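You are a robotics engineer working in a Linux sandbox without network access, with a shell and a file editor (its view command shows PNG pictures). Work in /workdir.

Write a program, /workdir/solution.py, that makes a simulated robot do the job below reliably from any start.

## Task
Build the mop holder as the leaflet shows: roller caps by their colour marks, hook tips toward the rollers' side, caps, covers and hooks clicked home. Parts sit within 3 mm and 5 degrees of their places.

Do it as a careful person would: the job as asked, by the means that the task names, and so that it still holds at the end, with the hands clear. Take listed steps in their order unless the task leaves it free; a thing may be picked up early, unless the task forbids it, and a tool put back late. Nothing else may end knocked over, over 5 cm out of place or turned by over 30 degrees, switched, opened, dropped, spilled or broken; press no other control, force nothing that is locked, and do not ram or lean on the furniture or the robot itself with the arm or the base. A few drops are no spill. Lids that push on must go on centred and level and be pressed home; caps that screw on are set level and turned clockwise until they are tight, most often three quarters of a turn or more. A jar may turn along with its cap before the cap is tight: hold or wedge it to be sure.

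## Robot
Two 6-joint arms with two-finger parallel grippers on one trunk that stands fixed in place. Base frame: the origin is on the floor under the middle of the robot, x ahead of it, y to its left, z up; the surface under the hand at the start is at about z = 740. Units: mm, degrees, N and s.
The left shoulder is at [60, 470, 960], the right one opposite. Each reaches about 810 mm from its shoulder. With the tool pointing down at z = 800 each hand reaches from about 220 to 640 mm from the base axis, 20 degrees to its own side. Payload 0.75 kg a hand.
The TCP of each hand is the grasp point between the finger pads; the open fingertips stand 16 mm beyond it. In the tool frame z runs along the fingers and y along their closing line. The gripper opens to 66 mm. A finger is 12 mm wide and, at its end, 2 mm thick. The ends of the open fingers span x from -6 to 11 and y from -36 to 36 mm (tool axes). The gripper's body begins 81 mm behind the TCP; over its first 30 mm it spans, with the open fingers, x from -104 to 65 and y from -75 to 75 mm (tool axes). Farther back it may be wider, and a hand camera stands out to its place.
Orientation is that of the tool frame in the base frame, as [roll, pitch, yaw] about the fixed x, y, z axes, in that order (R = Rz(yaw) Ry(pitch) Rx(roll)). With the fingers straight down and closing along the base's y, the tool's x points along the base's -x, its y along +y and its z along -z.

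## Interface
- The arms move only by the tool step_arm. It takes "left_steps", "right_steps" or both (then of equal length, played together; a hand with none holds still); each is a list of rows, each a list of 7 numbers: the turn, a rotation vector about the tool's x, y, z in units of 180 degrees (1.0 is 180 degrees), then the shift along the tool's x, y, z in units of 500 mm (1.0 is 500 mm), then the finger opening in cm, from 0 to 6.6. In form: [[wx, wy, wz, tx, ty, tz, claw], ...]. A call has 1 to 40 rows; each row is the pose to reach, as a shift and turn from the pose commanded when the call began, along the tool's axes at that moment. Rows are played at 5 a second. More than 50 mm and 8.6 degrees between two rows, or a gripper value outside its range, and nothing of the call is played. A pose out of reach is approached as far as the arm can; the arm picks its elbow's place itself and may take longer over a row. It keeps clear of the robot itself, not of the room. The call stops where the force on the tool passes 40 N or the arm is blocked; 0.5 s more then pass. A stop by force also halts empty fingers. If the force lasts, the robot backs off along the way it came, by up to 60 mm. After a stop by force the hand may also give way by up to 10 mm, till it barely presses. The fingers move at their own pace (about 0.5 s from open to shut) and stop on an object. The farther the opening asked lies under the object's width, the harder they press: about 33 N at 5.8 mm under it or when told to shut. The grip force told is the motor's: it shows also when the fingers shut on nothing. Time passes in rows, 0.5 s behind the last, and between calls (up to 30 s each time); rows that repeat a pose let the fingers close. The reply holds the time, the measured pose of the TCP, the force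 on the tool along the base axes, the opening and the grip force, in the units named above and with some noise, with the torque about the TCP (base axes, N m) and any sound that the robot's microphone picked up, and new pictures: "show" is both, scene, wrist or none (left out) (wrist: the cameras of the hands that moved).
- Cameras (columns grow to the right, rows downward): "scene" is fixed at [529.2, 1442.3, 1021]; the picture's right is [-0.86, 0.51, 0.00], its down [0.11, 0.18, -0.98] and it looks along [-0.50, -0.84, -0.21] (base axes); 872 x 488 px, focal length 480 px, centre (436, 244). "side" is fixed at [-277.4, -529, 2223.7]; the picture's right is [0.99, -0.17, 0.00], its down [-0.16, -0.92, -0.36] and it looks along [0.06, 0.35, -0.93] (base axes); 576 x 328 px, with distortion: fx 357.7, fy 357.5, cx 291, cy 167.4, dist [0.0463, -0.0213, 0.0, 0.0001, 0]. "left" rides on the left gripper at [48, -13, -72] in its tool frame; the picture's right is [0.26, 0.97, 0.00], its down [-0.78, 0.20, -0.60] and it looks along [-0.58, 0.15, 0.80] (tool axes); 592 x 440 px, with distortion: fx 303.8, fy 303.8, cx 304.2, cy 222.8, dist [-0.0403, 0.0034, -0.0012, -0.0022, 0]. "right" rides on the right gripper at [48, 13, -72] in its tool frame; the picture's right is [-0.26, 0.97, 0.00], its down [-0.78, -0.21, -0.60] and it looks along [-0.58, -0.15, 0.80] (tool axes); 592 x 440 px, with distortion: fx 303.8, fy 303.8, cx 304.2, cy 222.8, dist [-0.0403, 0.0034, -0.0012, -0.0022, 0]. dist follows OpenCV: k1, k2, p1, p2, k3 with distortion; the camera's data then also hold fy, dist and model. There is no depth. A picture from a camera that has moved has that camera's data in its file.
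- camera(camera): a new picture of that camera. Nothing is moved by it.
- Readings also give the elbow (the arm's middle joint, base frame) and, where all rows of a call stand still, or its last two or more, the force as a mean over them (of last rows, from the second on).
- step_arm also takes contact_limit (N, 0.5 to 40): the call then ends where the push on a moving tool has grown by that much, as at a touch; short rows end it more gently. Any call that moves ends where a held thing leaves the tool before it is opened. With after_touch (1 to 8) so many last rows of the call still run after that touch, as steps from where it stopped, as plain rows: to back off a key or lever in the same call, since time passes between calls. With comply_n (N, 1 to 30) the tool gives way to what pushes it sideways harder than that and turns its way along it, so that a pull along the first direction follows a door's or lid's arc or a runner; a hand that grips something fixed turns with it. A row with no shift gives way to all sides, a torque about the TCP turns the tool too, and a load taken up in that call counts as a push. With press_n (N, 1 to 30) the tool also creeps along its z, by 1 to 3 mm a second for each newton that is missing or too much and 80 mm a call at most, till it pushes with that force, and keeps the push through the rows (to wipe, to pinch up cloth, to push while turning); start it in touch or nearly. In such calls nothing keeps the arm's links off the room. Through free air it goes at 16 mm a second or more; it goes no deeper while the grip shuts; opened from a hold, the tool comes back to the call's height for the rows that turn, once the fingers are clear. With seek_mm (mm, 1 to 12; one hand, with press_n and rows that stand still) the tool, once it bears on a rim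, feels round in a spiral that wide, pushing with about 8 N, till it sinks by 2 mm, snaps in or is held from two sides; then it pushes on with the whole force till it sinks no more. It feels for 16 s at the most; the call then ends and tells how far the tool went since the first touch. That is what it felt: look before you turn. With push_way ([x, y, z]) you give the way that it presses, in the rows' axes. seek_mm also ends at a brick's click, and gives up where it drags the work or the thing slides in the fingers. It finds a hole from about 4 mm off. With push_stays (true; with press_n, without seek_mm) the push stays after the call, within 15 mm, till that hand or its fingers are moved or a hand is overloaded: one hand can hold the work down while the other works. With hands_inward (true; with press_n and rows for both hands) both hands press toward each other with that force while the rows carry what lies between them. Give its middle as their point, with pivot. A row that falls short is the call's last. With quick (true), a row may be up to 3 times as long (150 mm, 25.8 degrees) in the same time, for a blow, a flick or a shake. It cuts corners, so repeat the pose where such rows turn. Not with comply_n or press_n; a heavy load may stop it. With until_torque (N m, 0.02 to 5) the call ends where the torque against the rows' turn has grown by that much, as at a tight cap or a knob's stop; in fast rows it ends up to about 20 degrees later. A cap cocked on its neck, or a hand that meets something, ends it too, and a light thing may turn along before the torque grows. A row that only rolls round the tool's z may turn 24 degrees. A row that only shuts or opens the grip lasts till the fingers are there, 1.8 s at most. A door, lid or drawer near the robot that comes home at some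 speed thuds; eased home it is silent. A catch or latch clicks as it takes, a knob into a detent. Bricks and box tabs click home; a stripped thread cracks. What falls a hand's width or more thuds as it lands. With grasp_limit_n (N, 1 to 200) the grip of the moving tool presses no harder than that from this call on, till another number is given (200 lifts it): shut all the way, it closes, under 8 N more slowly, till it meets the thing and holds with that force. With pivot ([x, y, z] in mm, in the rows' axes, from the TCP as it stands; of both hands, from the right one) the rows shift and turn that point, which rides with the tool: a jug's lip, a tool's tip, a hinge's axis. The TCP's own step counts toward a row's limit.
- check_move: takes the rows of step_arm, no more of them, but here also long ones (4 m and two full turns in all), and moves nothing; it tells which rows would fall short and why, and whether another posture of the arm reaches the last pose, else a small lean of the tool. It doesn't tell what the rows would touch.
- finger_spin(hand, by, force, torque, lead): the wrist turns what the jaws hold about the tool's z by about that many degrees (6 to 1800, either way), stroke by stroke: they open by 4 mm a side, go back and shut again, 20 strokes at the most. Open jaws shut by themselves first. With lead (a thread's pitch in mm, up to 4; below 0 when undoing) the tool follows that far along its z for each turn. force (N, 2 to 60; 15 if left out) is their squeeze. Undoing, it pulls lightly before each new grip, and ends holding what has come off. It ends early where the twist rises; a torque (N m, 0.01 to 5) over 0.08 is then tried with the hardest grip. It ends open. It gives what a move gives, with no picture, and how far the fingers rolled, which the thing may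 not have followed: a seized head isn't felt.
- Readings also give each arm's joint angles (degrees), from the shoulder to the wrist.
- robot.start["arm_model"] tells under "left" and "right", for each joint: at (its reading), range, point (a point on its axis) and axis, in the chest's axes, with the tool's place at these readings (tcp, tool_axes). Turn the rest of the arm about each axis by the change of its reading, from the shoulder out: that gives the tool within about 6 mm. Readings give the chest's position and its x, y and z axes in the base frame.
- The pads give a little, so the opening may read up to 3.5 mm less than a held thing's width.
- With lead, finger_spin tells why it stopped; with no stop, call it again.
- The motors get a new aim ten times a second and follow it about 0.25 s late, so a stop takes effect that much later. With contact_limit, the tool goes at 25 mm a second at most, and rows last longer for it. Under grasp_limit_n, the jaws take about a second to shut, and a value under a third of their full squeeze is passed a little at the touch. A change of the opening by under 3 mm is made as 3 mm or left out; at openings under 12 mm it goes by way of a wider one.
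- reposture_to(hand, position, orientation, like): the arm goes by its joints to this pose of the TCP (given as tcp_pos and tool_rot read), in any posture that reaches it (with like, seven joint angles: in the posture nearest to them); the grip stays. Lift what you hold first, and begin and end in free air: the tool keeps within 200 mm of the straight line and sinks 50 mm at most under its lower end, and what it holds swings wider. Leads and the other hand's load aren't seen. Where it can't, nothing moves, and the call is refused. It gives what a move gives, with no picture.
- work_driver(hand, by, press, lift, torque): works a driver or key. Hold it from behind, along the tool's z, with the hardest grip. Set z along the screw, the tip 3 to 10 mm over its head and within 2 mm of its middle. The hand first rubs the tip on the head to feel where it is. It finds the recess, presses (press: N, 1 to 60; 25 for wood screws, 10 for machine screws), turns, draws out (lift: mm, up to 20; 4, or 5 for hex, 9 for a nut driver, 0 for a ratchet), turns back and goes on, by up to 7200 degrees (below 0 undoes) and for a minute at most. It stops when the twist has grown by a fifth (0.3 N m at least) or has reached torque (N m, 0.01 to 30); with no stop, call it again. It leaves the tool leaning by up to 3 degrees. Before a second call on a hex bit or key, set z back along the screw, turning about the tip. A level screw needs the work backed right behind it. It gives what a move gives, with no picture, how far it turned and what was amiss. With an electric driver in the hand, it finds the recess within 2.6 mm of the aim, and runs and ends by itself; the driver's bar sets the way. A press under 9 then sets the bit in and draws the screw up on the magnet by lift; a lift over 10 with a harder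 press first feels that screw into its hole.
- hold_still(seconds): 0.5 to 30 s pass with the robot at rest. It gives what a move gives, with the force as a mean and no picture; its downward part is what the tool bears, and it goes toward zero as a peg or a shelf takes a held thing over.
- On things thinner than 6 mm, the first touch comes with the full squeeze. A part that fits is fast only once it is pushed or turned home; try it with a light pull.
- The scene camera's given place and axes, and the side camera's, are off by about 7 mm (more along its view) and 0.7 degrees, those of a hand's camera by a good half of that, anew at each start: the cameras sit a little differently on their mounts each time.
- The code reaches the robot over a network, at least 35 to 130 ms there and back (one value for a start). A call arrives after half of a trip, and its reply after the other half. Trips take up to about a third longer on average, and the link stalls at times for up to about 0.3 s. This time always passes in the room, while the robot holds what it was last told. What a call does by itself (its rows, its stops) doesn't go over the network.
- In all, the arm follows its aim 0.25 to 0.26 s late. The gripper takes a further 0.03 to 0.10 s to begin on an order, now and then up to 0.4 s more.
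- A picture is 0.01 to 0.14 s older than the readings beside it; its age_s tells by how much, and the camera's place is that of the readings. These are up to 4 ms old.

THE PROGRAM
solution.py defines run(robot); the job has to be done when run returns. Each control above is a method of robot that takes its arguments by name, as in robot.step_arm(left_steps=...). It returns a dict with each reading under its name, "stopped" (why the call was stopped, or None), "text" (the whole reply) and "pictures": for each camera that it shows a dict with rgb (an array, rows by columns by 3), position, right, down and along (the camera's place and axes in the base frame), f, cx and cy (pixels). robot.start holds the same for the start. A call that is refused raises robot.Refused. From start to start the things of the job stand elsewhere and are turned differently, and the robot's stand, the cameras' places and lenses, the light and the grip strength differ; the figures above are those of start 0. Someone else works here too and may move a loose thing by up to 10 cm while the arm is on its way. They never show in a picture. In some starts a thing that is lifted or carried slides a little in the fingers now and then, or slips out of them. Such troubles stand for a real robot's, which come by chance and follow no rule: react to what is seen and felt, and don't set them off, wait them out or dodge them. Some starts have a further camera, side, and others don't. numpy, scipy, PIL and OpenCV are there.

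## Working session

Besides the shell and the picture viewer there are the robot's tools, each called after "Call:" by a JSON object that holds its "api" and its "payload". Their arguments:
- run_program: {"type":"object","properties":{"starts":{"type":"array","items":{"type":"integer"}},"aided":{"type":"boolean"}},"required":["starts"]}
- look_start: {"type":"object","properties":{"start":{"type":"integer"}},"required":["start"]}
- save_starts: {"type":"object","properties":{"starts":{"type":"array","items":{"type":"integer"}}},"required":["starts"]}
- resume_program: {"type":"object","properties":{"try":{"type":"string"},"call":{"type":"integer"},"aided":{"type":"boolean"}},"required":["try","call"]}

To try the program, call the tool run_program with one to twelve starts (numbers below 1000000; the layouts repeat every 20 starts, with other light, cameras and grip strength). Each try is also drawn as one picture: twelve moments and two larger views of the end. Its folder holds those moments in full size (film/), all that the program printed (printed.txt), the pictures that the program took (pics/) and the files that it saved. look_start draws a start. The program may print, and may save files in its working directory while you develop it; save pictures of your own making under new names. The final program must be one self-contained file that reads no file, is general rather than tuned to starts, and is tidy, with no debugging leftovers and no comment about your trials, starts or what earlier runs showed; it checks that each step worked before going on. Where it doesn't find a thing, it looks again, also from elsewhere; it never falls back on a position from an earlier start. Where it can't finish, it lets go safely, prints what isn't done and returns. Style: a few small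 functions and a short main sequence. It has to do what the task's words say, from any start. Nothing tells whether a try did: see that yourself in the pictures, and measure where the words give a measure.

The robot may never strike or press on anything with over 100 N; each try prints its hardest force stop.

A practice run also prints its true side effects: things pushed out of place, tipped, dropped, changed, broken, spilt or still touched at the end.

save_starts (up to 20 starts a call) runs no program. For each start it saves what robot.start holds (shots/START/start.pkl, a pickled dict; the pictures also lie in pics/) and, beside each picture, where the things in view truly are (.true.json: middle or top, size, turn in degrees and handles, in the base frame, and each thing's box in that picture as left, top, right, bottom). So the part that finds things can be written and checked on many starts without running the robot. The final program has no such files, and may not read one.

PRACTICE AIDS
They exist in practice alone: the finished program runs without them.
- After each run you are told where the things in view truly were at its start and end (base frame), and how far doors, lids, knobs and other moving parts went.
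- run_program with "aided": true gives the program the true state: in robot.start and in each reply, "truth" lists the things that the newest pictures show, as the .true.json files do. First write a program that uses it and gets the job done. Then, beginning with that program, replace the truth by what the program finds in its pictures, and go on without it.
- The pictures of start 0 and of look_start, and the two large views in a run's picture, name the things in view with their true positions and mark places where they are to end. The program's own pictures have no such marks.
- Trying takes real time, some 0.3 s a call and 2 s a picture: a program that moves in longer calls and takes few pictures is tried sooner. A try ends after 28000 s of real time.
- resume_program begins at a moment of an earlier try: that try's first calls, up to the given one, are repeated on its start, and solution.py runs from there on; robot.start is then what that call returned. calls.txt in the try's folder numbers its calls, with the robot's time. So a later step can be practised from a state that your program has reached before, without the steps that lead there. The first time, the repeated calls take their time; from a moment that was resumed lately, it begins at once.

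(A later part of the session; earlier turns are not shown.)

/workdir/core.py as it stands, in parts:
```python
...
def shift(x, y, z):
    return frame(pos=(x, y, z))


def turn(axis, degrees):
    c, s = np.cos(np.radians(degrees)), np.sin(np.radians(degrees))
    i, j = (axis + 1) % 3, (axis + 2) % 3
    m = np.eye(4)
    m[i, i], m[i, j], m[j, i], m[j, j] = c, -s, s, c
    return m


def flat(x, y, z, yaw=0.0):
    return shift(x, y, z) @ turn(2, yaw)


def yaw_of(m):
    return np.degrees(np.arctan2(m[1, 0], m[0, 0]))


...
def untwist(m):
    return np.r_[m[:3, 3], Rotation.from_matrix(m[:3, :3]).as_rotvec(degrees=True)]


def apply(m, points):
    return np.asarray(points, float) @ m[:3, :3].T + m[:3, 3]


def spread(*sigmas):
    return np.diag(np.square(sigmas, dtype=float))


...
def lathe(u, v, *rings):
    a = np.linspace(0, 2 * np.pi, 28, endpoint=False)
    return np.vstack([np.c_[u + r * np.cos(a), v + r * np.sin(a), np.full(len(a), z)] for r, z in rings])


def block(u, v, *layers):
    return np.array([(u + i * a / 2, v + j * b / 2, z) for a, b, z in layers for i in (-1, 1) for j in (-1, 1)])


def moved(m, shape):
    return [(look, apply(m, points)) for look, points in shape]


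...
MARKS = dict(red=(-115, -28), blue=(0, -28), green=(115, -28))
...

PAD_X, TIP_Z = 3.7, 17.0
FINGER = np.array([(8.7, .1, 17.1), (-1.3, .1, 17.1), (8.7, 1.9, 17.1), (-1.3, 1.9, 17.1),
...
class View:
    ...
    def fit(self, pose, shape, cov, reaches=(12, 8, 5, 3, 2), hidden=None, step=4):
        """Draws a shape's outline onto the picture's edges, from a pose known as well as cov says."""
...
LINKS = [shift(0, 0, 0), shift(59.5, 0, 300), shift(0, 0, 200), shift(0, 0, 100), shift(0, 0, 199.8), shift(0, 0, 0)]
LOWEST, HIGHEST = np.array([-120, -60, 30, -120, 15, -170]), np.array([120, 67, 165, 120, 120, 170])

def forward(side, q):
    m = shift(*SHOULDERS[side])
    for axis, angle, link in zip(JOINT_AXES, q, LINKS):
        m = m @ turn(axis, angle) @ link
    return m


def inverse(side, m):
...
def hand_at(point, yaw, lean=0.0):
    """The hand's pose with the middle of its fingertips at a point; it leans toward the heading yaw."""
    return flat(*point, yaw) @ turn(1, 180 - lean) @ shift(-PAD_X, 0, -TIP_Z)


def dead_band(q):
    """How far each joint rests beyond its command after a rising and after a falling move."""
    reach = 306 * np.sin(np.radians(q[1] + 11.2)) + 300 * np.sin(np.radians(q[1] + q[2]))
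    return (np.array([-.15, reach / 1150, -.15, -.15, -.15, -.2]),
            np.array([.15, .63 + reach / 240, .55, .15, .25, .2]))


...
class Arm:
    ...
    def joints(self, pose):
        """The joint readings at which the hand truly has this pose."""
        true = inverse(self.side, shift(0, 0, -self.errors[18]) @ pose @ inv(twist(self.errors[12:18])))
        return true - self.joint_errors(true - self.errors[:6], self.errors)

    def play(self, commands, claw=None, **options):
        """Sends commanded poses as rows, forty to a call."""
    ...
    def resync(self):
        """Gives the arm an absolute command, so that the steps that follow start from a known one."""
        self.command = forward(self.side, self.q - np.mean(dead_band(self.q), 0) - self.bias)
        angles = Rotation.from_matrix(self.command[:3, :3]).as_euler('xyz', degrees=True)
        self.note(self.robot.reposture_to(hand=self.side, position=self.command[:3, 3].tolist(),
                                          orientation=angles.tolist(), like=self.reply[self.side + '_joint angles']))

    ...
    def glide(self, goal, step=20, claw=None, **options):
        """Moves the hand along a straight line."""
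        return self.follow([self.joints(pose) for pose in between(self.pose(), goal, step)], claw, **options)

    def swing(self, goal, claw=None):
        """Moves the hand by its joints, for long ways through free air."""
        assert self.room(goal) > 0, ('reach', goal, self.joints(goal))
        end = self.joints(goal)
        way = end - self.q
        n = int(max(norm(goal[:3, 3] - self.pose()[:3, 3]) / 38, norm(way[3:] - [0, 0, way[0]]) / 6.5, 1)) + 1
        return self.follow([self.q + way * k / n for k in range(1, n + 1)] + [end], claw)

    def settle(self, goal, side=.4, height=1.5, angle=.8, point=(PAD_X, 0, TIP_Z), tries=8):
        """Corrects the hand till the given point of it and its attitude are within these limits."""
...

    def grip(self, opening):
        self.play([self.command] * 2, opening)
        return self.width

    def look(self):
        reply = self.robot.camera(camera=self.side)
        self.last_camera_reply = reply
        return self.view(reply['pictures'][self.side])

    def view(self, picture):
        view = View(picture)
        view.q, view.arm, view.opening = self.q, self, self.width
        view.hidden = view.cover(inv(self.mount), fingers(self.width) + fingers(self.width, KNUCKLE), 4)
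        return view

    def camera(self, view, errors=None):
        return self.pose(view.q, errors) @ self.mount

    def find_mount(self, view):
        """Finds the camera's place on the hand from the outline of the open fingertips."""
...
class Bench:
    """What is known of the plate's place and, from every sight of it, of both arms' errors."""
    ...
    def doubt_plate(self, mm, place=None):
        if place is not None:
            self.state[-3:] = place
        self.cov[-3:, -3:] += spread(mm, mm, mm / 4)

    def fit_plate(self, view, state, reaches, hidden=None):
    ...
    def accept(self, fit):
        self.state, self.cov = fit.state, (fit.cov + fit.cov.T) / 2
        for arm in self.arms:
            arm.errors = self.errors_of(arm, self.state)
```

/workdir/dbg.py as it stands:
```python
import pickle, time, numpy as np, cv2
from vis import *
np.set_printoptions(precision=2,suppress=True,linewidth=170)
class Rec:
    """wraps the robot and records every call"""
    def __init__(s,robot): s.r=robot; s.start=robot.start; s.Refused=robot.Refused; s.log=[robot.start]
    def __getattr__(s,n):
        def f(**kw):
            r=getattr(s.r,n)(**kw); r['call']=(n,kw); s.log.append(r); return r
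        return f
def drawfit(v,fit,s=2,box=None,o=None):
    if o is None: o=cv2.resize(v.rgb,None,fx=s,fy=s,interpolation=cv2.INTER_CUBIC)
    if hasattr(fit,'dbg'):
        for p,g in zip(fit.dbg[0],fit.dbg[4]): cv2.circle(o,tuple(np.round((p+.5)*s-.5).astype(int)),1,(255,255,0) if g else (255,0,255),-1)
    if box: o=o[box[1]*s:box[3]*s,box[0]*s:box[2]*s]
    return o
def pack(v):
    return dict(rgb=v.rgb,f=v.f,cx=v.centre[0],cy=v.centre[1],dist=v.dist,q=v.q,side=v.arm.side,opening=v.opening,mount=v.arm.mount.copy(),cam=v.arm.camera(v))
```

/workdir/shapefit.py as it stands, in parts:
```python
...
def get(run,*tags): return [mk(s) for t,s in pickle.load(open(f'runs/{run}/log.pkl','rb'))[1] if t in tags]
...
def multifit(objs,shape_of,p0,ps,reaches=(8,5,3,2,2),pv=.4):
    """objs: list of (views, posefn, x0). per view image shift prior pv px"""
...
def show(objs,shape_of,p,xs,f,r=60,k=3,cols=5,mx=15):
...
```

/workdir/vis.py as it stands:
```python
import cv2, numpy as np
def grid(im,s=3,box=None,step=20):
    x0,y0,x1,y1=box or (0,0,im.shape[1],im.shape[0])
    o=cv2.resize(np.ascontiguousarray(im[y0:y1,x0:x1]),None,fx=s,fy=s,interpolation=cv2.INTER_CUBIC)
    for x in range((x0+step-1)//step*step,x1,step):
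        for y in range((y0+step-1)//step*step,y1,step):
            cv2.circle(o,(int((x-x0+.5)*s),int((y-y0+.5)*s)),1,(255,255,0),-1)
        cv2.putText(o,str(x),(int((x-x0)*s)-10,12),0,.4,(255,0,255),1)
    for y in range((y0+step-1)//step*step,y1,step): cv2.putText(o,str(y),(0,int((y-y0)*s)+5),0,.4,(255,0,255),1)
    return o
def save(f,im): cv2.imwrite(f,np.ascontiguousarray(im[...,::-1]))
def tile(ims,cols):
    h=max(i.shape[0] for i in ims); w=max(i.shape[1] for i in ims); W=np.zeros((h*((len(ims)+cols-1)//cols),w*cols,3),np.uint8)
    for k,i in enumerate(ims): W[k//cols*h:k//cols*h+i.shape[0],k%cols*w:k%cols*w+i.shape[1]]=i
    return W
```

View /workdir/v/a.png

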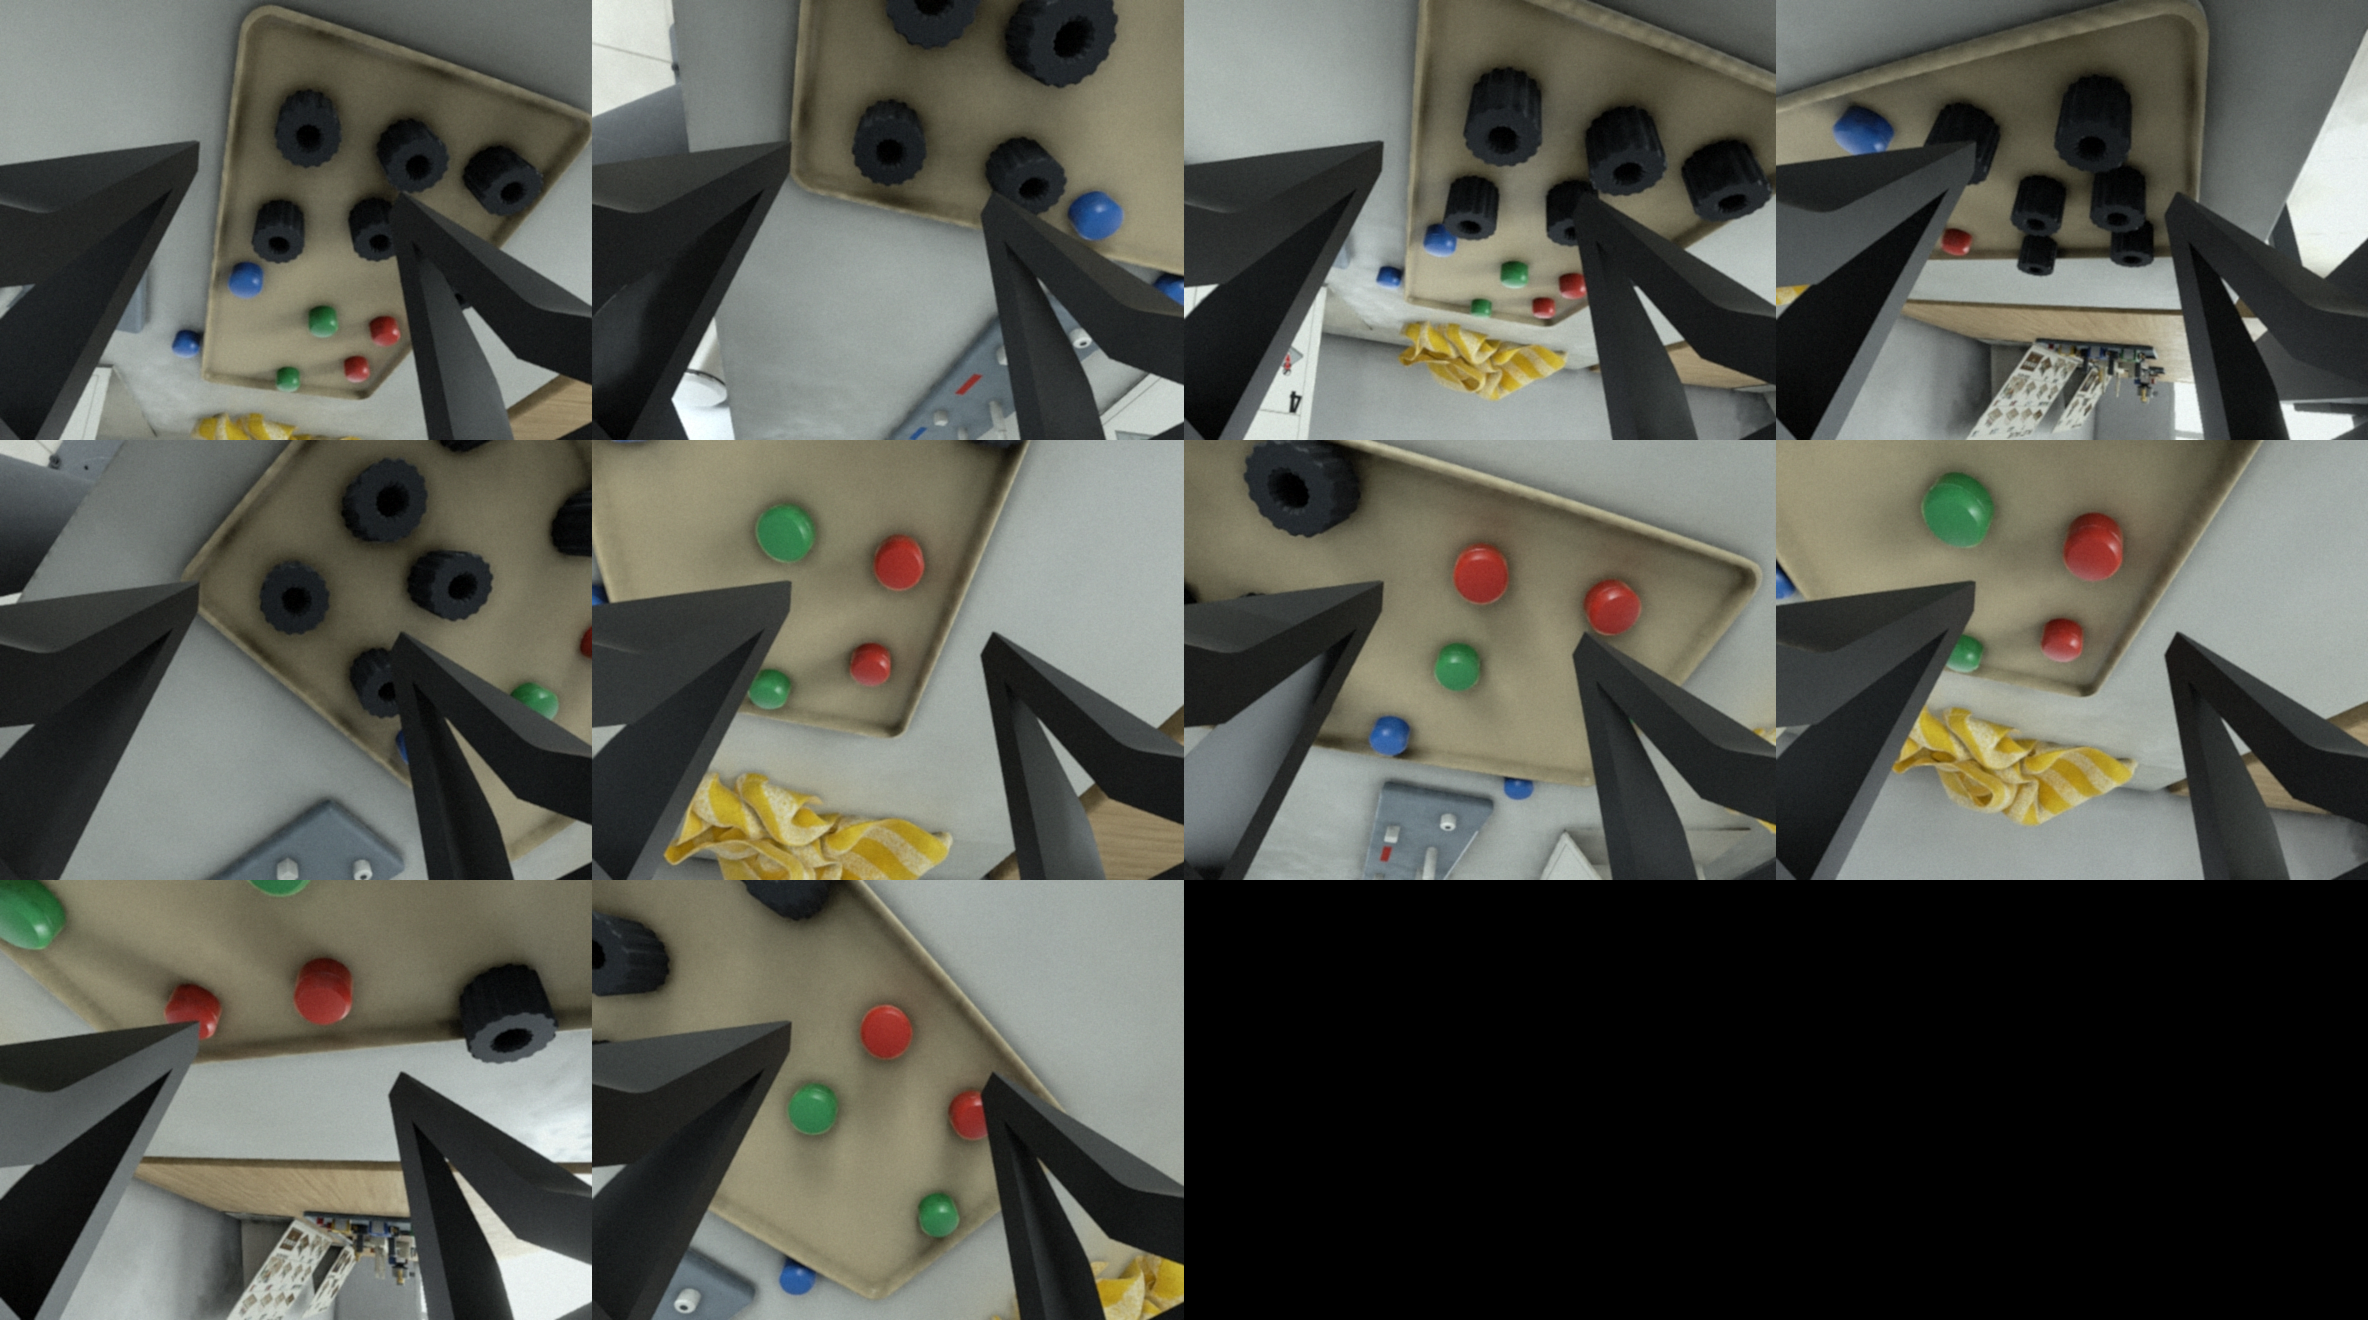

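```bash
cd /workdir; cat > t3.py <<'E'
from shapefit import *
a=get('009_start0','roller','cap')
def cap(col): 
    def f(p):
        r,h,r2,H,r0=p; return [(col,lathe(0,0,(r0,0),(r,1),(r,h),(r2,H)))]
    return f
up=lambda x,p: flat(x[0],x[1],744)
for col,xy in (('red',[(488,326),(428,326)]),('green',[(428,276),(522,271)]),('blue',[(398,214)])):
    objs=[(a,up,x) for x in xy]
    p,xs=multifit(objs,cap(col),np.array([10.5,12,8,15.,10.5]),np.array([2,3,3.,2,2]),(8,4,2))
    show(objs,cap(col),p,xs,f'v/{col}.png',r=42,k=3,cols=7,mx=7)
def roller(p):
    r,H=p; return [('dark',lathe(0,0,(r,0),(r,H)))]
objs=[(a,up,x) for x in ((288,226),(288,276),(333,277),(348,226))]
p,xs=multifit(objs,roller,np.array([14,24.]),np.array([2,3.]),(8,4,2))
show(objs,roller,p,xs,f'v/black.png',r=63,k=2,cols=7,mx=7)
save('v/a.png',tile([cv2.imread(f'v/{c}.png')[...,::-1] for c in('red','green','blue','black')],1))
E
python t3.py
```

```text
8 15 0.23899514473561617 [10.91 11.55 10.25 12.67 10.6 ] [array([486.44, 327.28]), array([426.62, 327.1 ])]
4 15 0.21859960891072966 [10.91 11.8   9.99 13.28  8.33] [array([486.21, 327.25]), array([426.51, 327.01])]
2 15 0.20178045591099902 [10.9  11.92  9.79 13.54  8.28] [array([486.22, 327.31]), array([426.48, 327.  ])]
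8 13 0.2736138774793434 [10.78 11.83  9.96 13.17 10.44] [array([426.75, 277.24]), array([520.45, 272.39])]
4 14 0.23992204429361746 [10.82 11.71  9.83 13.22 10.47] [array([426.63, 277.22]), array([520.64, 272.33])]
2 14 0.2189589183673829 [10.81 11.74  9.86 13.26 10.38] [array([426.61, 277.22]), array([520.5 , 272.36])]
8 5 0.22522131785910893 [10.72 11.92  9.26 14.02 10.38] [array([397.07, 215.29])]
4 5 0.2224548590780164 [10.75 11.78  9.41 13.88 10.34] [array([397.04, 215.29])]
2 5 0.17253781697518822 [10.78 11.76  9.31 13.93 10.43] [array([397.04, 215.35])]
8 21 0.4769562512659089 [13.85 22.19] [array([287.45, 226.84]), array([287.32, 276.91]), array([332.32, 278.03]), array([347.55, 227.01])]
4 21 0.42380381036111503 [13.87 22.1 ] [array([287.4 , 226.82]), array([287.21, 276.94]), array([332.27, 278.05]), array([347.58, 227.01])]
2 21 0.3808382010890068 [13.87 22.2 ] [array([287.36, 226.81]), array([287.1 , 276.88]), array([332.22, 277.98]), array([347.56, 227.06])]
```

View /workdir/v/a.png

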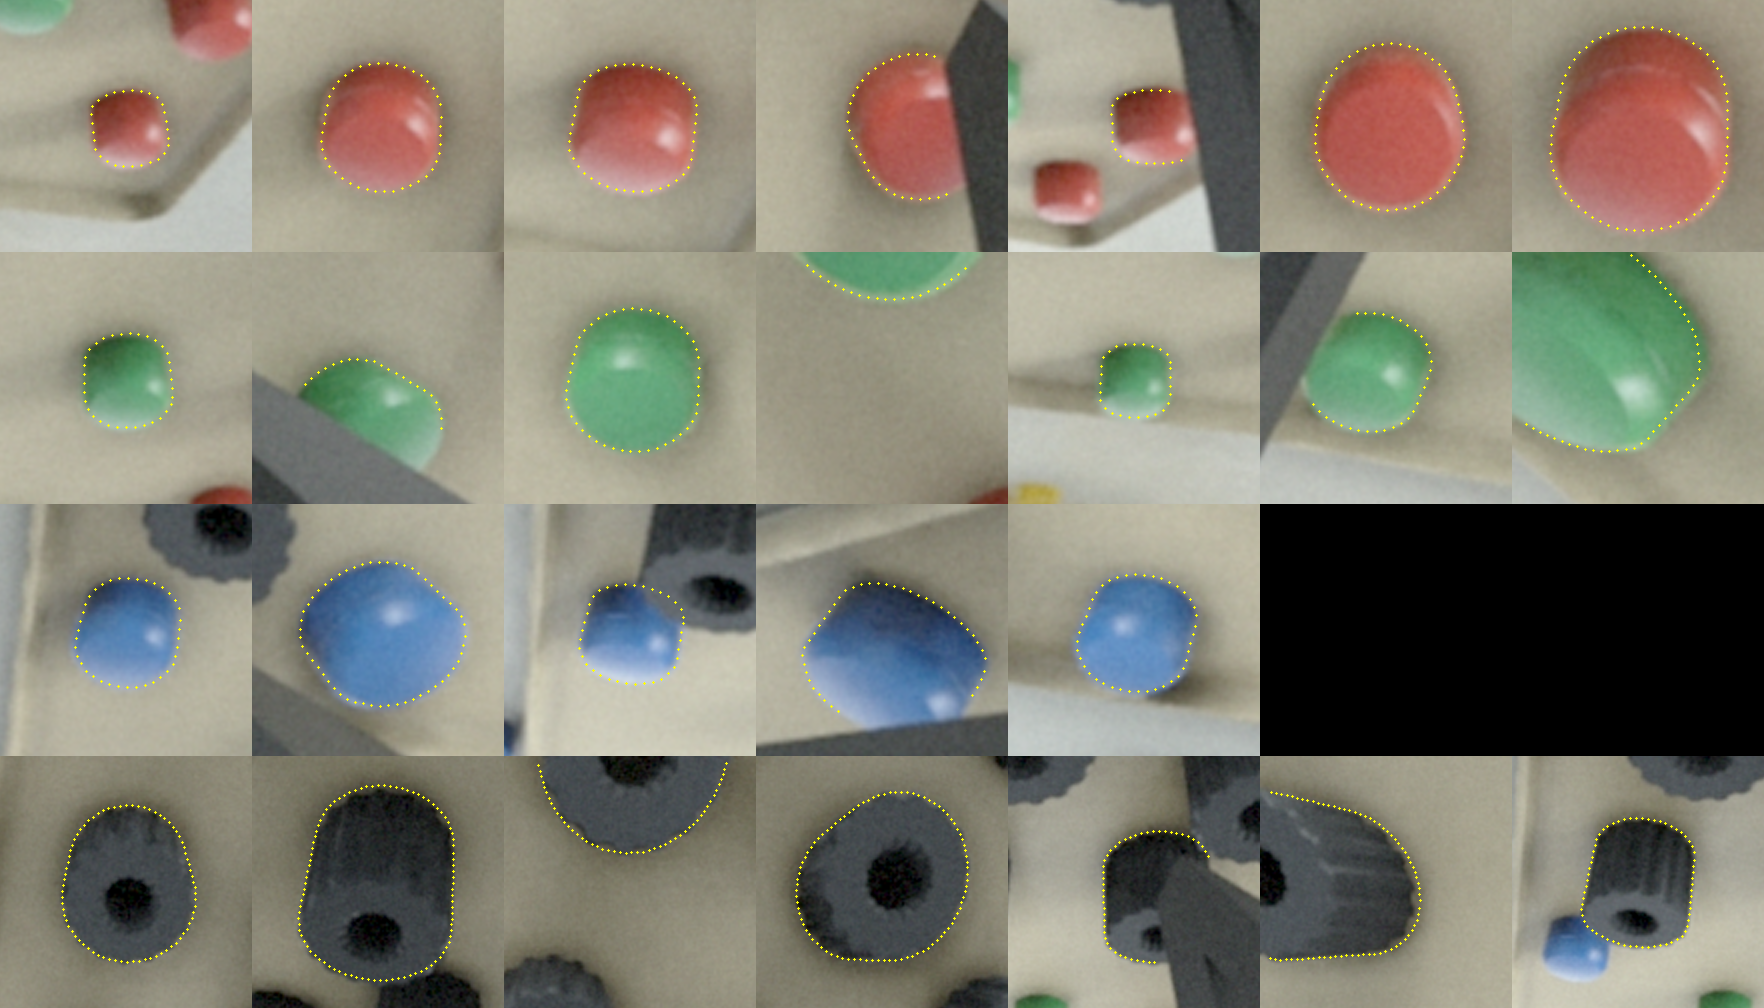

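```bash
cd /workdir
python - <<'E'
s=open('core.py').read()
s=s.replace("""PAD_X, TIP_Z = 3.7, 17.0""","""

def stem():
    \"\"\"The hook's bent stem, as short tubes between rings.\"\"\"
    bends = [shift(0, 4.2, 30.5) @ turn(0, -angle) @ shift(0, -7.1, 0) for angle in (0, 36, 71.5)]
    rings = [apply(m, lathe(0, 0, (3.05, 0))) for m in [shift(0, -2.9, 14), *bends, bends[-1] @ shift(0, 0, 10.8)]]
    return [('dark', np.vstack(pair)) for pair in zip(rings, rings[1:])]


SHAPES = dict(
    roller=[('dark', lathe(0, 0, (13.87, 0), (13.87, 23.7)))],
    level=[('lime', block(0, 0, (31.6, 11.7, 0), (31.6, 11.7, 14.3)))],
    hook=[('dark', block(0, 0, (20, 20, 0), (20.9, 20.9, .8), (20.9, 20.9, 14.3), (20, 20, 15.1)))] + stem(),
    cover=[('white', lathe(0, 0, (14.05, 10.9), (9.8, 13.8), (4.2, 16))), (None, lathe(0, 0, (14, 0), (14, 10.9)))],
    **{colour: [(colour, lathe(0, 0, (10.4, 0), (10.85, 1), (10.85, 13.2), (9.6, 15.2)))] for colour in MARKS})

PAD_X, TIP_Z = 3.7, 17.0""").replace("]\n\n\n\ndef stem","]\n\n\ndef stem")
s=s.replace("""def dead_band(q):""","""def jacobian(side, q):
    \"\"\"The TCP's shift (mm) and turn (degrees) for a degree of each joint.\"\"\"
    m = forward(side, q)
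    steps = np.array([untwist(inv(m) @ forward(side, q + .01 * unit)) / .01 for unit in np.eye(6)])
    return (steps.reshape(6, 2, 3) @ m[:3, :3].T).reshape(6, 6).T


def dead_band(q):""")
s=s.replace("""LOWEST, HIGHEST""","""STIFFNESS = np.array([3.6, 3.6, 3.6, 2.3, 2.3, 1])
LOWEST, HIGHEST""",1)
s=s.replace("""    def grip(self, opening):""","""    def push(self, goal, force, rows=4):
        \"\"\"Commands a pose and, beyond it, the give of each joint under a downward force at the fingertips.\"\"\"
        q = self.joints(goal)
        arm = goal[:3, :3] @ [PAD_X, 0, TIP_Z]
        jac = jacobian(self.side, q)
        torque = -force * (np.degrees(jac[2]) + np.cross(jac[3:].T, arm)[:, 2]) / 1000
        rising, falling = dead_band(q)
        lag = (rising + falling) / 2 + (rising - falling) / 2 * np.clip(torque * 3, -1, 1)
        start, end = inverse(self.side, self.command), q - lag - self.bias + torque / STIFFNESS
        return self.play([forward(self.side, start + (end - start) * min(k / rows, 1)) for k in range(1, rows + 2)])

    def grip(self, opening):""")
s=s.replace("""                y for""","""y for""")
open('core.py','w').write(s)
E
cat > solution.py <<'E'
import sys; sys.path.insert(0,'/workdir')
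from core import *
from dbg import *
WID=dict(roller=28,level=12,hook=21,cover=28,red=22,blue=22,green=22)
GZ=dict(roller=9,level=5.5,hook=4,cover=3,red=4,blue=4,green=4)
def run(robot):
    robot=Rec(robot); B=Bench(robot); L,R=B.arms; shots=[]; ims=[]
    tr=robot.start['truth']; P=tr[0]; B.doubt_plate(0,[*P['centre'][:2],P['yaw']]); px,py=P['centre'][:2]
    for a in (L,R):
        print(a.find_mount(a.view(robot.start['pictures'][a.side])),a.mount_fit.share,a.mount[:3,3]); a.resync()
    def rec(a,tag):
        r=a.reply; print('  ',tag,apply(inv(B.plate())@a.pose(),(PAD_X,0,TIP_Z)),'F',r[a.side+'_force'],'w',a.width,r[a.side+'_finger_force'],r['stopped'],r['clock'],{k:v for k,v in r.items() if k not in robot.start and k not in('call','text') and 'mean' not in k and 'allow' not in k})
    def plate(a,v,hid=None,reach=(30,24,18,12,8,5,3,2,2)):
        f=B.fit_plate(v,B.state,reach,hid); print(a.side,'plate',f.hits,'%.2f'%f.share,f.innov,f.state[-3:])
        if f.share>.6: B.accept(f)
        return f
    def calib(a,sg):
        for p,yaw,lean in (((400,180,900),0,-10),((380,140,850),-40,10),((430,160,830),40,-5),((440,170,830),-90,0)):
            a.swing(hand_at((p[0],py+sg*p[1],p[2]),sg*yaw,lean)); plate(a,a.look())
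    def refit(a,kind,pose,tag,reach=(16,10,6,3,2),cov=spread(3,3,1.5,.3,.3,3)):
        v=a.look(); cam=a.camera(v); f=v.fit(inv(cam)@pose,SHAPES[kind],cov,reach,step=3); shots.append((tag,pack(v))); ims.append(drawfit(v,f,1))
        new=cam@f.pose; print('  ',tag,f.hits,'%.2f'%f.share,new[:3,3],yaw_of(new)); return new
    def do(a,kind,pose,gyaw,seat,top,forces):
        print(kind)
        grasp=hand_at((0,0,GZ[kind]),gyaw)
        a.swing(shift(0,0,110)@pose@grasp,66); a.glide(shift(0,0,45)@pose@grasp)
        pose=refit(a,kind,pose,'hover'); pose=flat(*pose[:3,3],yaw_of(pose))
        a.glide(shift(0,0,30)@pose@grasp,claw=WID[kind]+16); a.glide(pose@grasp,8); a.settle(pose@grasp,.7,1,1.5)
        pose=refit(a,kind,pose,'down',(8,5,3,2),spread(1,1,1,.3,.3,2))
        a.grip(0); rec(a,'grip'); held=inv(a.pose())@pose; print('   held',untwist(inv(grasp)@inv(held)))
        pose=refit(a,kind,a.pose()@held,'shut',(8,5,3,2),spread(1,1,1,.3,.3,2)); held=inv(a.pose())@pose; print('   held',untwist(inv(grasp)@inv(held)))
        a.glide(shift(0,0,70)@a.pose()); 
        goal=lambda z: B.plate()@shift(0,0,z)@seat@inv(held)
        a.swing(goal(70)); a.glide(goal(top+6),8); a.settle(goal(top+6),.7)
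        pose=refit(a,kind,a.pose()@held,'carried',(8,5,3,2),spread(1,1,1,.3,.3,2)); print('   held',untwist(inv(grasp)@inv(inv(a.pose())@pose)))
        v=a.view(dict(shots[-1][1])); f=plate(a,v,v.hidden|v.cover(inv(a.mount)@held,SHAPES[kind],4),(6,4,3,2)); ims[-1]=drawfit(v,f,1,o=ims[-1])
        print('   settle',a.settle(goal(top+2),.3,1),a.n); rec(a,'above'); print('   want',apply(inv(B.plate())@goal(0),(PAD_X,0,TIP_Z)))
        a.glide(goal(-.5),2.5); rec(a,'in')
        for F in forces:
            z=(inv(B.plate()@seat)@a.pose()@held)[2,3]
            a.push(goal(z),F); rec(a,'push%d'%F)
        v=a.look(); ims.append(v.rgb); shots.append(('pushed',pack(v)))
        a.push(a.pose(),0); rec(a,'relax'); a.grip(WID[kind]+10); a.glide(shift(0,0,55)@a.pose(),10)
        B.placed+=moved(seat,SHAPES[kind]); v=a.look(); f=plate(a,v,None,(6,4,3,2)); ims.append(drawfit(v,f,1)); shots.append(('after',pack(v)))
    R.swing(hand_at((300,-380,950),0)); calib(L,1)
    do(L,'roller',flat(287.5,227,744,0),0,flat(-140,12,0,90),33,(4,))
    do(L,'red',flat(426.5,327,744,0),0,flat(-140,12,24.2,90),9,(4,10,18,26))
    L.swing(hand_at((300,380,950),0)); calib(R,-1)
    do(R,'hook',flat(368,-376,744,0),-90,flat(172.5,-28,0,0),10,(4,10,18,26)) if 0 else None
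    do(R,'cover',flat(464,-371,744,0),0,flat(205,12,0,90),7.5,(4,10,18,26))
    do(R,'level',flat(445,-527,740,-4),0,flat(57.5,24,0,180),4,(4,))
    save('sheet.png',tile(ims,6))
    pickle.dump((robot.log,shots,B.state),open('log.pkl','wb'))
E
```

```text
(no output)
```

Call:
{"api": "run_program", "payload": {"starts": [0], "aided": true}}

```text
start 0: the program ran to its end; ended at 172 s after 147 calls; force stops 1, the hardest at 42 N; side effects: none; picture: runs/010_start0/film.png
truly, at the start (base frame, mm): mop holder plate middle [427.0, -80.0, 763.0], turned -94.0 degrees; rubber roller middle [290.0, 325.0, 756.0], turned 90.0 degrees; rubber roller middle [290.0, 275.0, 756.0], turned 90.0 degrees; rubber roller middle [290.0, 225.0, 756.0], turned 90.0 degrees; rubber roller middle [365.0, 342.0, 756.0], turned 143.0 degrees; rubber roller middle [335.0, 276.0, 756.0], turned 8.0 degrees; rubber roller middle [350.0, 225.0, 756.0], turned 90.0 degrees; spirit level middle [444.0, -530.0, 747.0], turned 176.0 degrees; red roller cap middle [490.0, 325.0, 752.0], turned 90.0 degrees; red roller cap middle [430.0, 325.0, 752.0], turned 90.0 degrees; blue roller cap middle [495.0, 176.0, 748.0], turned 105.0 degrees; blue roller cap middle [400.0, 213.0, 752.0], turned -95.0 degrees; green roller cap middle [524.0, 270.0, 752.0], turned -152.0 degrees; green roller cap middle [430.0, 275.0, 752.0], turned 90.0 degrees; cloth hook middle [310.0, -377.0, 755.0], turned -173.0 degrees; cloth hook middle [297.0, -437.0, 755.0], turned -122.0 degrees
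truly, at the end (base frame, mm): mop holder plate middle [426.0, -75.0, 763.0], turned -94.0 degrees; rubber roller middle [290.0, 325.0, 756.0], turned 90.0 degrees; rubber roller middle [290.0, 275.0, 756.0], turned 90.0 degrees; rubber roller middle [447.0, 63.0, 764.0], turned 86.0 degrees; rubber roller middle [365.0, 342.0, 756.0], turned 143.0 degrees; rubber roller middle [335.0, 276.0, 756.0], turned 8.0 degrees; rubber roller middle [350.0, 225.0, 756.0], turned 90.0 degrees; spirit level middle [445.0, -132.0, 762.0], turned -94.0 degrees; red roller cap middle [490.0, 325.0, 752.0], turned 90.0 degrees; red roller cap middle [382.0, 271.0, 752.0], turned 94.0 degrees; blue roller cap middle [495.0, 176.0, 748.0], turned 105.0 degrees; blue roller cap middle [400.0, 213.0, 752.0], turned -95.0 degrees; green roller cap middle [524.0, 270.0, 752.0], turned -152.0 degrees; green roller cap middle [430.0, 275.0, 752.0], turned 90.0 degrees; cloth hook middle [310.0, -377.0, 755.0], turned -172.0 degrees; cloth hook middle [297.0, -437.0, 755.0], turned -122.0 degrees
 at 42 N'}
   held [-0.02  0.61  0.21 -0.03  0.39 -0.06]
   shut 0 0.00 [ 464.02 -371.11  744.05] -0.07957282384249736
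   held [-0.02  0.61  0.21 -0.03  0.39 -0.06]
   carried 0 0.00 [ 425.08 -281.77  765.65] -2.8573527807376267
   held [-0.02  0.61  0.21 -0.03  0.39 -0.06]
right plate 62 0.87 [-0.09 -0.88  0.12  0.12 -0.01  0.03] [424.24 -75.34 -93.2 ]
   settle True 2
   above [204.64  11.89  11.42] F [-4.0, -2.1, 2.4] w 27.0 33.1 None 126.8 {'stops so far': '1, the hardest at 42 N'}
   want [204.38  11.9    2.81]
   in [203.65  12.86   8.64] F [-0.8, -2.1, 11.7] w 27.0 33.4 None 128.2 {'stops so far': '1, the hardest at 42 N'}
   push4 [204.9   11.03   3.23] F [1.2, 1.4, 7.0] w 27.0 33.2 None 129.8 {'stops so far': '1, the hardest at 42 N'}
   push10 [204.9   11.1    2.23] F [-0.7, -1.8, 15.4] w 27.0 32.7 None 131.4 {'heard': 'snap', 'stops so far': '1, the hardest at 42 N'}
   push18 [204.96  11.53   1.14] F [3.7, 1.0, 22.6] w 27.0 33.3 None 133.0 {'stops so far': '1, the hardest at 42 N'}
   push26 [205.11  10.94  -0.26] F [3.2, 1.5, 34.0] w 27.0 32.8 None 134.6 {'stops so far': '1, the hardest at 42 N'}
   relax [204.91  10.8   -0.15] F [-3.0, -1.3, 0.4] w 27.0 32.7 None 136.3 {'stops so far': '1, the hardest at 42 N'}
right plate 162 0.90 [-0.13 -1.18 -0.15  0.04  0.   -0.16] [424.14 -74.26 -93.33]
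level
   hover 78 1.00 [ 444.39 -527.47  739.9 ] -4.024560902655837
   down 74 0.69 [ 444.15 -527.57  740.16] -3.975267390473761
   grip [450.22  46.65  -7.32] F [-2.6, 0.5, 2.3] w 10.8 33.2 None 148.1 {'stops so far': '1, the hardest at 42 N'}
   held [-0.21  1.14  0.96 -0.06 -0.43  0.19]
   shut 29 0.71 [ 444.63 -526.58  739.78] -4.348230074665111
   held [ 0.21  0.13  0.58 -0.1  -0.44 -0.18]
   carried 42 1.00 [ 443.81 -133.26  762.17] 86.4722034573151
   held [-0.08 -0.09  1.24 -0.03 -0.46 -0.37]
right plate 191 0.86 [ 0.19  0.08  0.23 -0.09  0.03 -0.1 ] [424.19 -74.18 -93.33]
   settle True 6
   above [57.41 24.08 11.09] F [-0.8, -1.2, -2.2] w 10.8 33.1 None 164.7 {'stops so far': '1, the hardest at 42 N'}
   want [57.57 23.85  4.89]
   in [55.74 24.37  8.17] F [-2.9, -2.8, 11.6] w 10.8 32.8 None 165.9 {'stops so far': '1, the hardest at 42 N'}
   push4 [55.8  24.22  8.08] F [3.7, 4.1, 12.1] w 10.8 32.5 None 167.5 {'stops so far': '1, the hardest at 42 N'}
   relax [56.54 23.93  8.48] F [-1.6, -1.4, 0.0] w 10.8 32.7 None 169.2 {'stops so far': '1, the hardest at 42 N'}
right plate 358 0.91 [-0.12  0.12 -0.23 -0.02 -0.   -0.1 ] [424.24 -74.03 -93.33]
```

```bash
cd /workdir; cut -c1-230 runs/010_start0/printed.txt
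```

```text
True 0.9702380952380952 [ 50.54 -11.7  -70.61]
True 0.9872611464968153 [ 46.2   12.44 -61.8 ]
left plate 211 0.97 [ 4.96 -1.5   3.34  0.25 -0.91  0.05] [424.09 -79.04 -93.94]
left plate 263 0.93 [-0.1   0.22 -0.49 -0.15 -0.02 -0.08] [425.09 -79.07 -93.89]
left plate 240 0.94 [ 0.01  0.24  0.13  0.29 -0.07 -0.05] [425.18 -79.1  -93.71]
left plate 449 0.95 [-0.17 -0.18 -0.02  0.09 -0.07 -0.1 ] [424.89 -78.61 -93.7 ]
roller
   hover 64 0.82 [287.51 226.1  743.42] -0.23758065829854016
   down 81 0.74 [287.68 226.08 743.25] 0.04082710367133624
   grip [-295.86 -157.79    0.61] F [4.6, -5.3, -0.4] w 26.8 32.9 None 29.9 {}
   held [ 1.06  0.65 -0.34 -0.26  0.32  0.3 ]
   shut 49 0.71 [287.56 227.18 742.84] 0.09941658566925039
   held [ 0.94 -0.45 -0.75 -0.25  0.33  0.36]
   carried 42 0.62 [446.    60.93 789.19] -3.6490580154063217
   held [ 1.05 -0.65 -1.14 -0.28  0.34  0.56]
left plate 225 0.97 [-0.04 -0.07  0.1   0.09 -0.06 -0.  ] [424.52 -78.48 -93.71]
   settle False 8
   above [-139.52   10.69   45.15] F [1.7, -1.4, -1.8] w 26.8 33.1 None 41.6 {}
   want [-139.65   10.96    9.77]
   in [-139.33   11.64   12.18] F [1.6, -2.4, 2.1] w 26.8 33.3 None 45.1 {}
   push4 [-141.04   10.13    8.23] F [3.9, -3.2, 8.6] w 26.8 33.5 None 46.7 {}
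   relax [-140.63   10.39    8.82] F [-4.3, 4.7, -1.2] w 26.8 32.9 None 48.4 {}
left plate 359 0.94 [-0.53 -0.77 -0.24 -0.03  0.03  0.18] [424.01 -77.56 -93.68]
red
   hover 0 0.00 [425.79 326.66 743.91] 0.001100061796472643
   down 0 0.00 [425.81 326.68 743.93] -0.003208969534409248
   grip [-402.8   -24.34   -4.41] F [4.6, -1.6, -1.8] w 0.0 26.0 None 63.3 {}
   held [ 0.23 -0.68  0.33  0.03  0.04 -0.17]
   shut 0 0.00 [425.85 326.63 743.93] -0.004021223642401099
   held [ 0.26 -0.63  0.34  0.03  0.04 -0.17]
   carried 0 0.00 [444.32  61.36 789.75] -3.734603252677705
   held [ 0.27 -0.68  0.34  0.03  0.04 -0.17]
left plate 308 0.95 [-0.49 -0.1   0.02 -0.    0.02  0.14] [424.38 -77.03 -93.54]
   settle True 7
   above [-139.56   11.55   39.48] F [-6.0, 5.8, 0.2] w 0.0 26.1 None 76.2 {}
   want [-139.35   11.73   27.87]
   in [-139.9    11.48   32.8 ] F [-4.0, 3.4, 10.4] w 0.0 25.8 None 77.9 {}
   push4 [-139.5    11.94   32.69] F [1.6, -1.4, 14.3] w 0.0 25.7 None 79.5 {}
   push10 [-139.57   11.95   32.68] F [4.6, -4.6, 19.2] w 0.0 25.4 None 81.0 {}
   push18 [-139.57   12.08   32.57] F [4.0, -4.5, 27.7] w 0.0 25.9 None 82.7 {}
   push26 [-138.79   11.72   33.26] F [-1.0, -0.1, -0.2] w 0.0 0.0 stopped in row 5 (left hand): the force on the tool passed its limit at 42 N (the readings are from after the stop); the commanded pose is now the measured one 84.
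   relax [-138.37   13.58   34.22] F [3.8, -3.2, -1.9] w 0.0 0.1 None 86.1 {'stops so far': '1, the hardest at 42 N'}
left plate 315 0.81 [-3.11  0.21 -1.07  0.13  0.27  0.16] [427.59 -76.88 -92.51]
right plate 285 0.93 [ 3.98 -8.81 -6.07  0.46 -1.6   1.44] [425.76 -77.66 -92.71]
right plate 313 0.94 [-0.12  2.01 -1.24 -0.07 -0.43  0.03] [425.66 -76.12 -92.88]
right plate 198 0.97 [ 0.9   0.13  0.09  0.07  0.03 -0.  ] [425.11 -76.   -92.99]
right plate 432 0.86 [ 0.82  0.8  -0.61  0.17 -0.2  -0.18] [424.04 -76.37 -93.14]
cover
   hover 0 0.00 [ 464. -371.  744.] 1.3103109703933696e-15
   down 4 0.36 [ 464.02 -371.11  744.05] -0.07957282384249749
   grip [291.5   55.93  -5.14] F [2.9, 0.1, -0.7] w 27.0 33.5 None 118.4 {'stops so far': '1, the hardest at 42 N'}
   held [-0.02  0.61  0.21 -0.03  0.39 -0.06]
   shut 0 0.00 [ 464.02 -371.11  744.05] -0.07957282384249736
   held [-0.02  0.61  0.21 -0.03  0.39 -0.06]
   carried 0 0.00 [ 425.08 -281.77  765.65] -2.8573527807376267
   held [-0.02  0.61  0.21 -0.03  0.39 -0.06]
right plate 62 0.87 [-0.09 -0.88  0.12  0.12 -0.01  0.03] [424.24 -75.34 -93.2 ]
   settle True 2
   above [204.64  11.89  11.42] F [-4.0, -2.1, 2.4] w 27.0 33.1 None 126.8 {'stops so far': '1, the hardest at 42 N'}
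   want [204.38  11.9    2.81]
   in [203.65  12.86   8.64] F [-0.8, -2.1, 11.7] w 27.0 33.4 None 128.2 {'stops so far': '1, the hardest at 42 N'}
   push4 [204.9   11.03   3.23] F [1.2, 1.4, 7.0] w 27.0 33.2 None 129.8 {'stops so far': '1, the hardest at 42 N'}
   push10 [204.9   11.1    2.23] F [-0.7, -1.8, 15.4] w 27.0 32.7 None 131.4 {'heard': 'snap', 'stops so far': '1, the hardest at 42 N'}
   push18 [204.96  11.53   1.14] F [3.7, 1.0, 22.6] w 27.0 33.3 None 133.0 {'stops so far': '1, the hardest at 42 N'}
   push26 [205.11  10.94  -0.26] F [3.2, 1.5, 34.0] w 27.0 32.8 None 134.6 {'stops so far': '1, the hardest at 42 N'}
   relax [204.91  10.8   -0.15] F [-3.0, -1.3, 0.4] w 27.0 32.7 None 136.3 {'stops so far': '1, the hardest at 42 N'}
right plate 162 0.90 [-0.13 -1.18 -0.15  0.04  0.   -0.16] [424.14 -74.26 -93.33]
level
   hover 78 1.00 [ 444.39 -527.47  739.9 ] -4.024560902655837
   down 74 0.69 [ 444.15 -527.57  740.16] -3.975267390473761
   grip [450.22  46.65  -7.32] F [-2.6, 0.5, 2.3] w 10.8 33.2 None 148.1 {'stops so far': '1, the hardest at 42 N'}
   held [-0.21  1.14  0.96 -0.06 -0.43  0.19]
   shut 29 0.71 [ 444.63 -526.58  739.78] -4.348230074665111
   held [ 0.21  0.13  0.58 -0.1  -0.44 -0.18]
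   carried 42 1.00 [ 443.81 -133.26  762.17] 86.4722034573151
   held [-0.08 -0.09  1.24 -0.03 -0.46 -0.37]
right plate 191 0.86 [ 0.19  0.08  0.23 -0.09  0.03 -0.1 ] [424.19 -74.18 -93.33]
   settle True 6
   above [57.41 24.08 11.09] F [-0.8, -1.2, -2.2] w 10.8 33.1 None 164.7 {'stops so far': '1, the hardest at 42 N'}
   want [57.57 23.85  4.89]
   in [55.74 24.37  8.17] F [-2.9, -2.8, 11.6] w 10.8 32.8 None 165.9 {'stops so far': '1, the hardest at 42 N'}
   push4 [55.8  24.22  8.08] F [3.7, 4.1, 12.1] w 10.8 32.5 None 167.5 {'stops so far': '1, the hardest at 42 N'}
   relax [56.54 23.93  8.48] F [-1.6, -1.4, 0.0] w 10.8 32.7 None 169.2 {'stops so far': '1, the hardest at 42 N'}
right plate 358 0.91 [-0.12  0.12 -0.23 -0.02 -0.   -0.1 ] [424.24 -74.03 -93.33]
```

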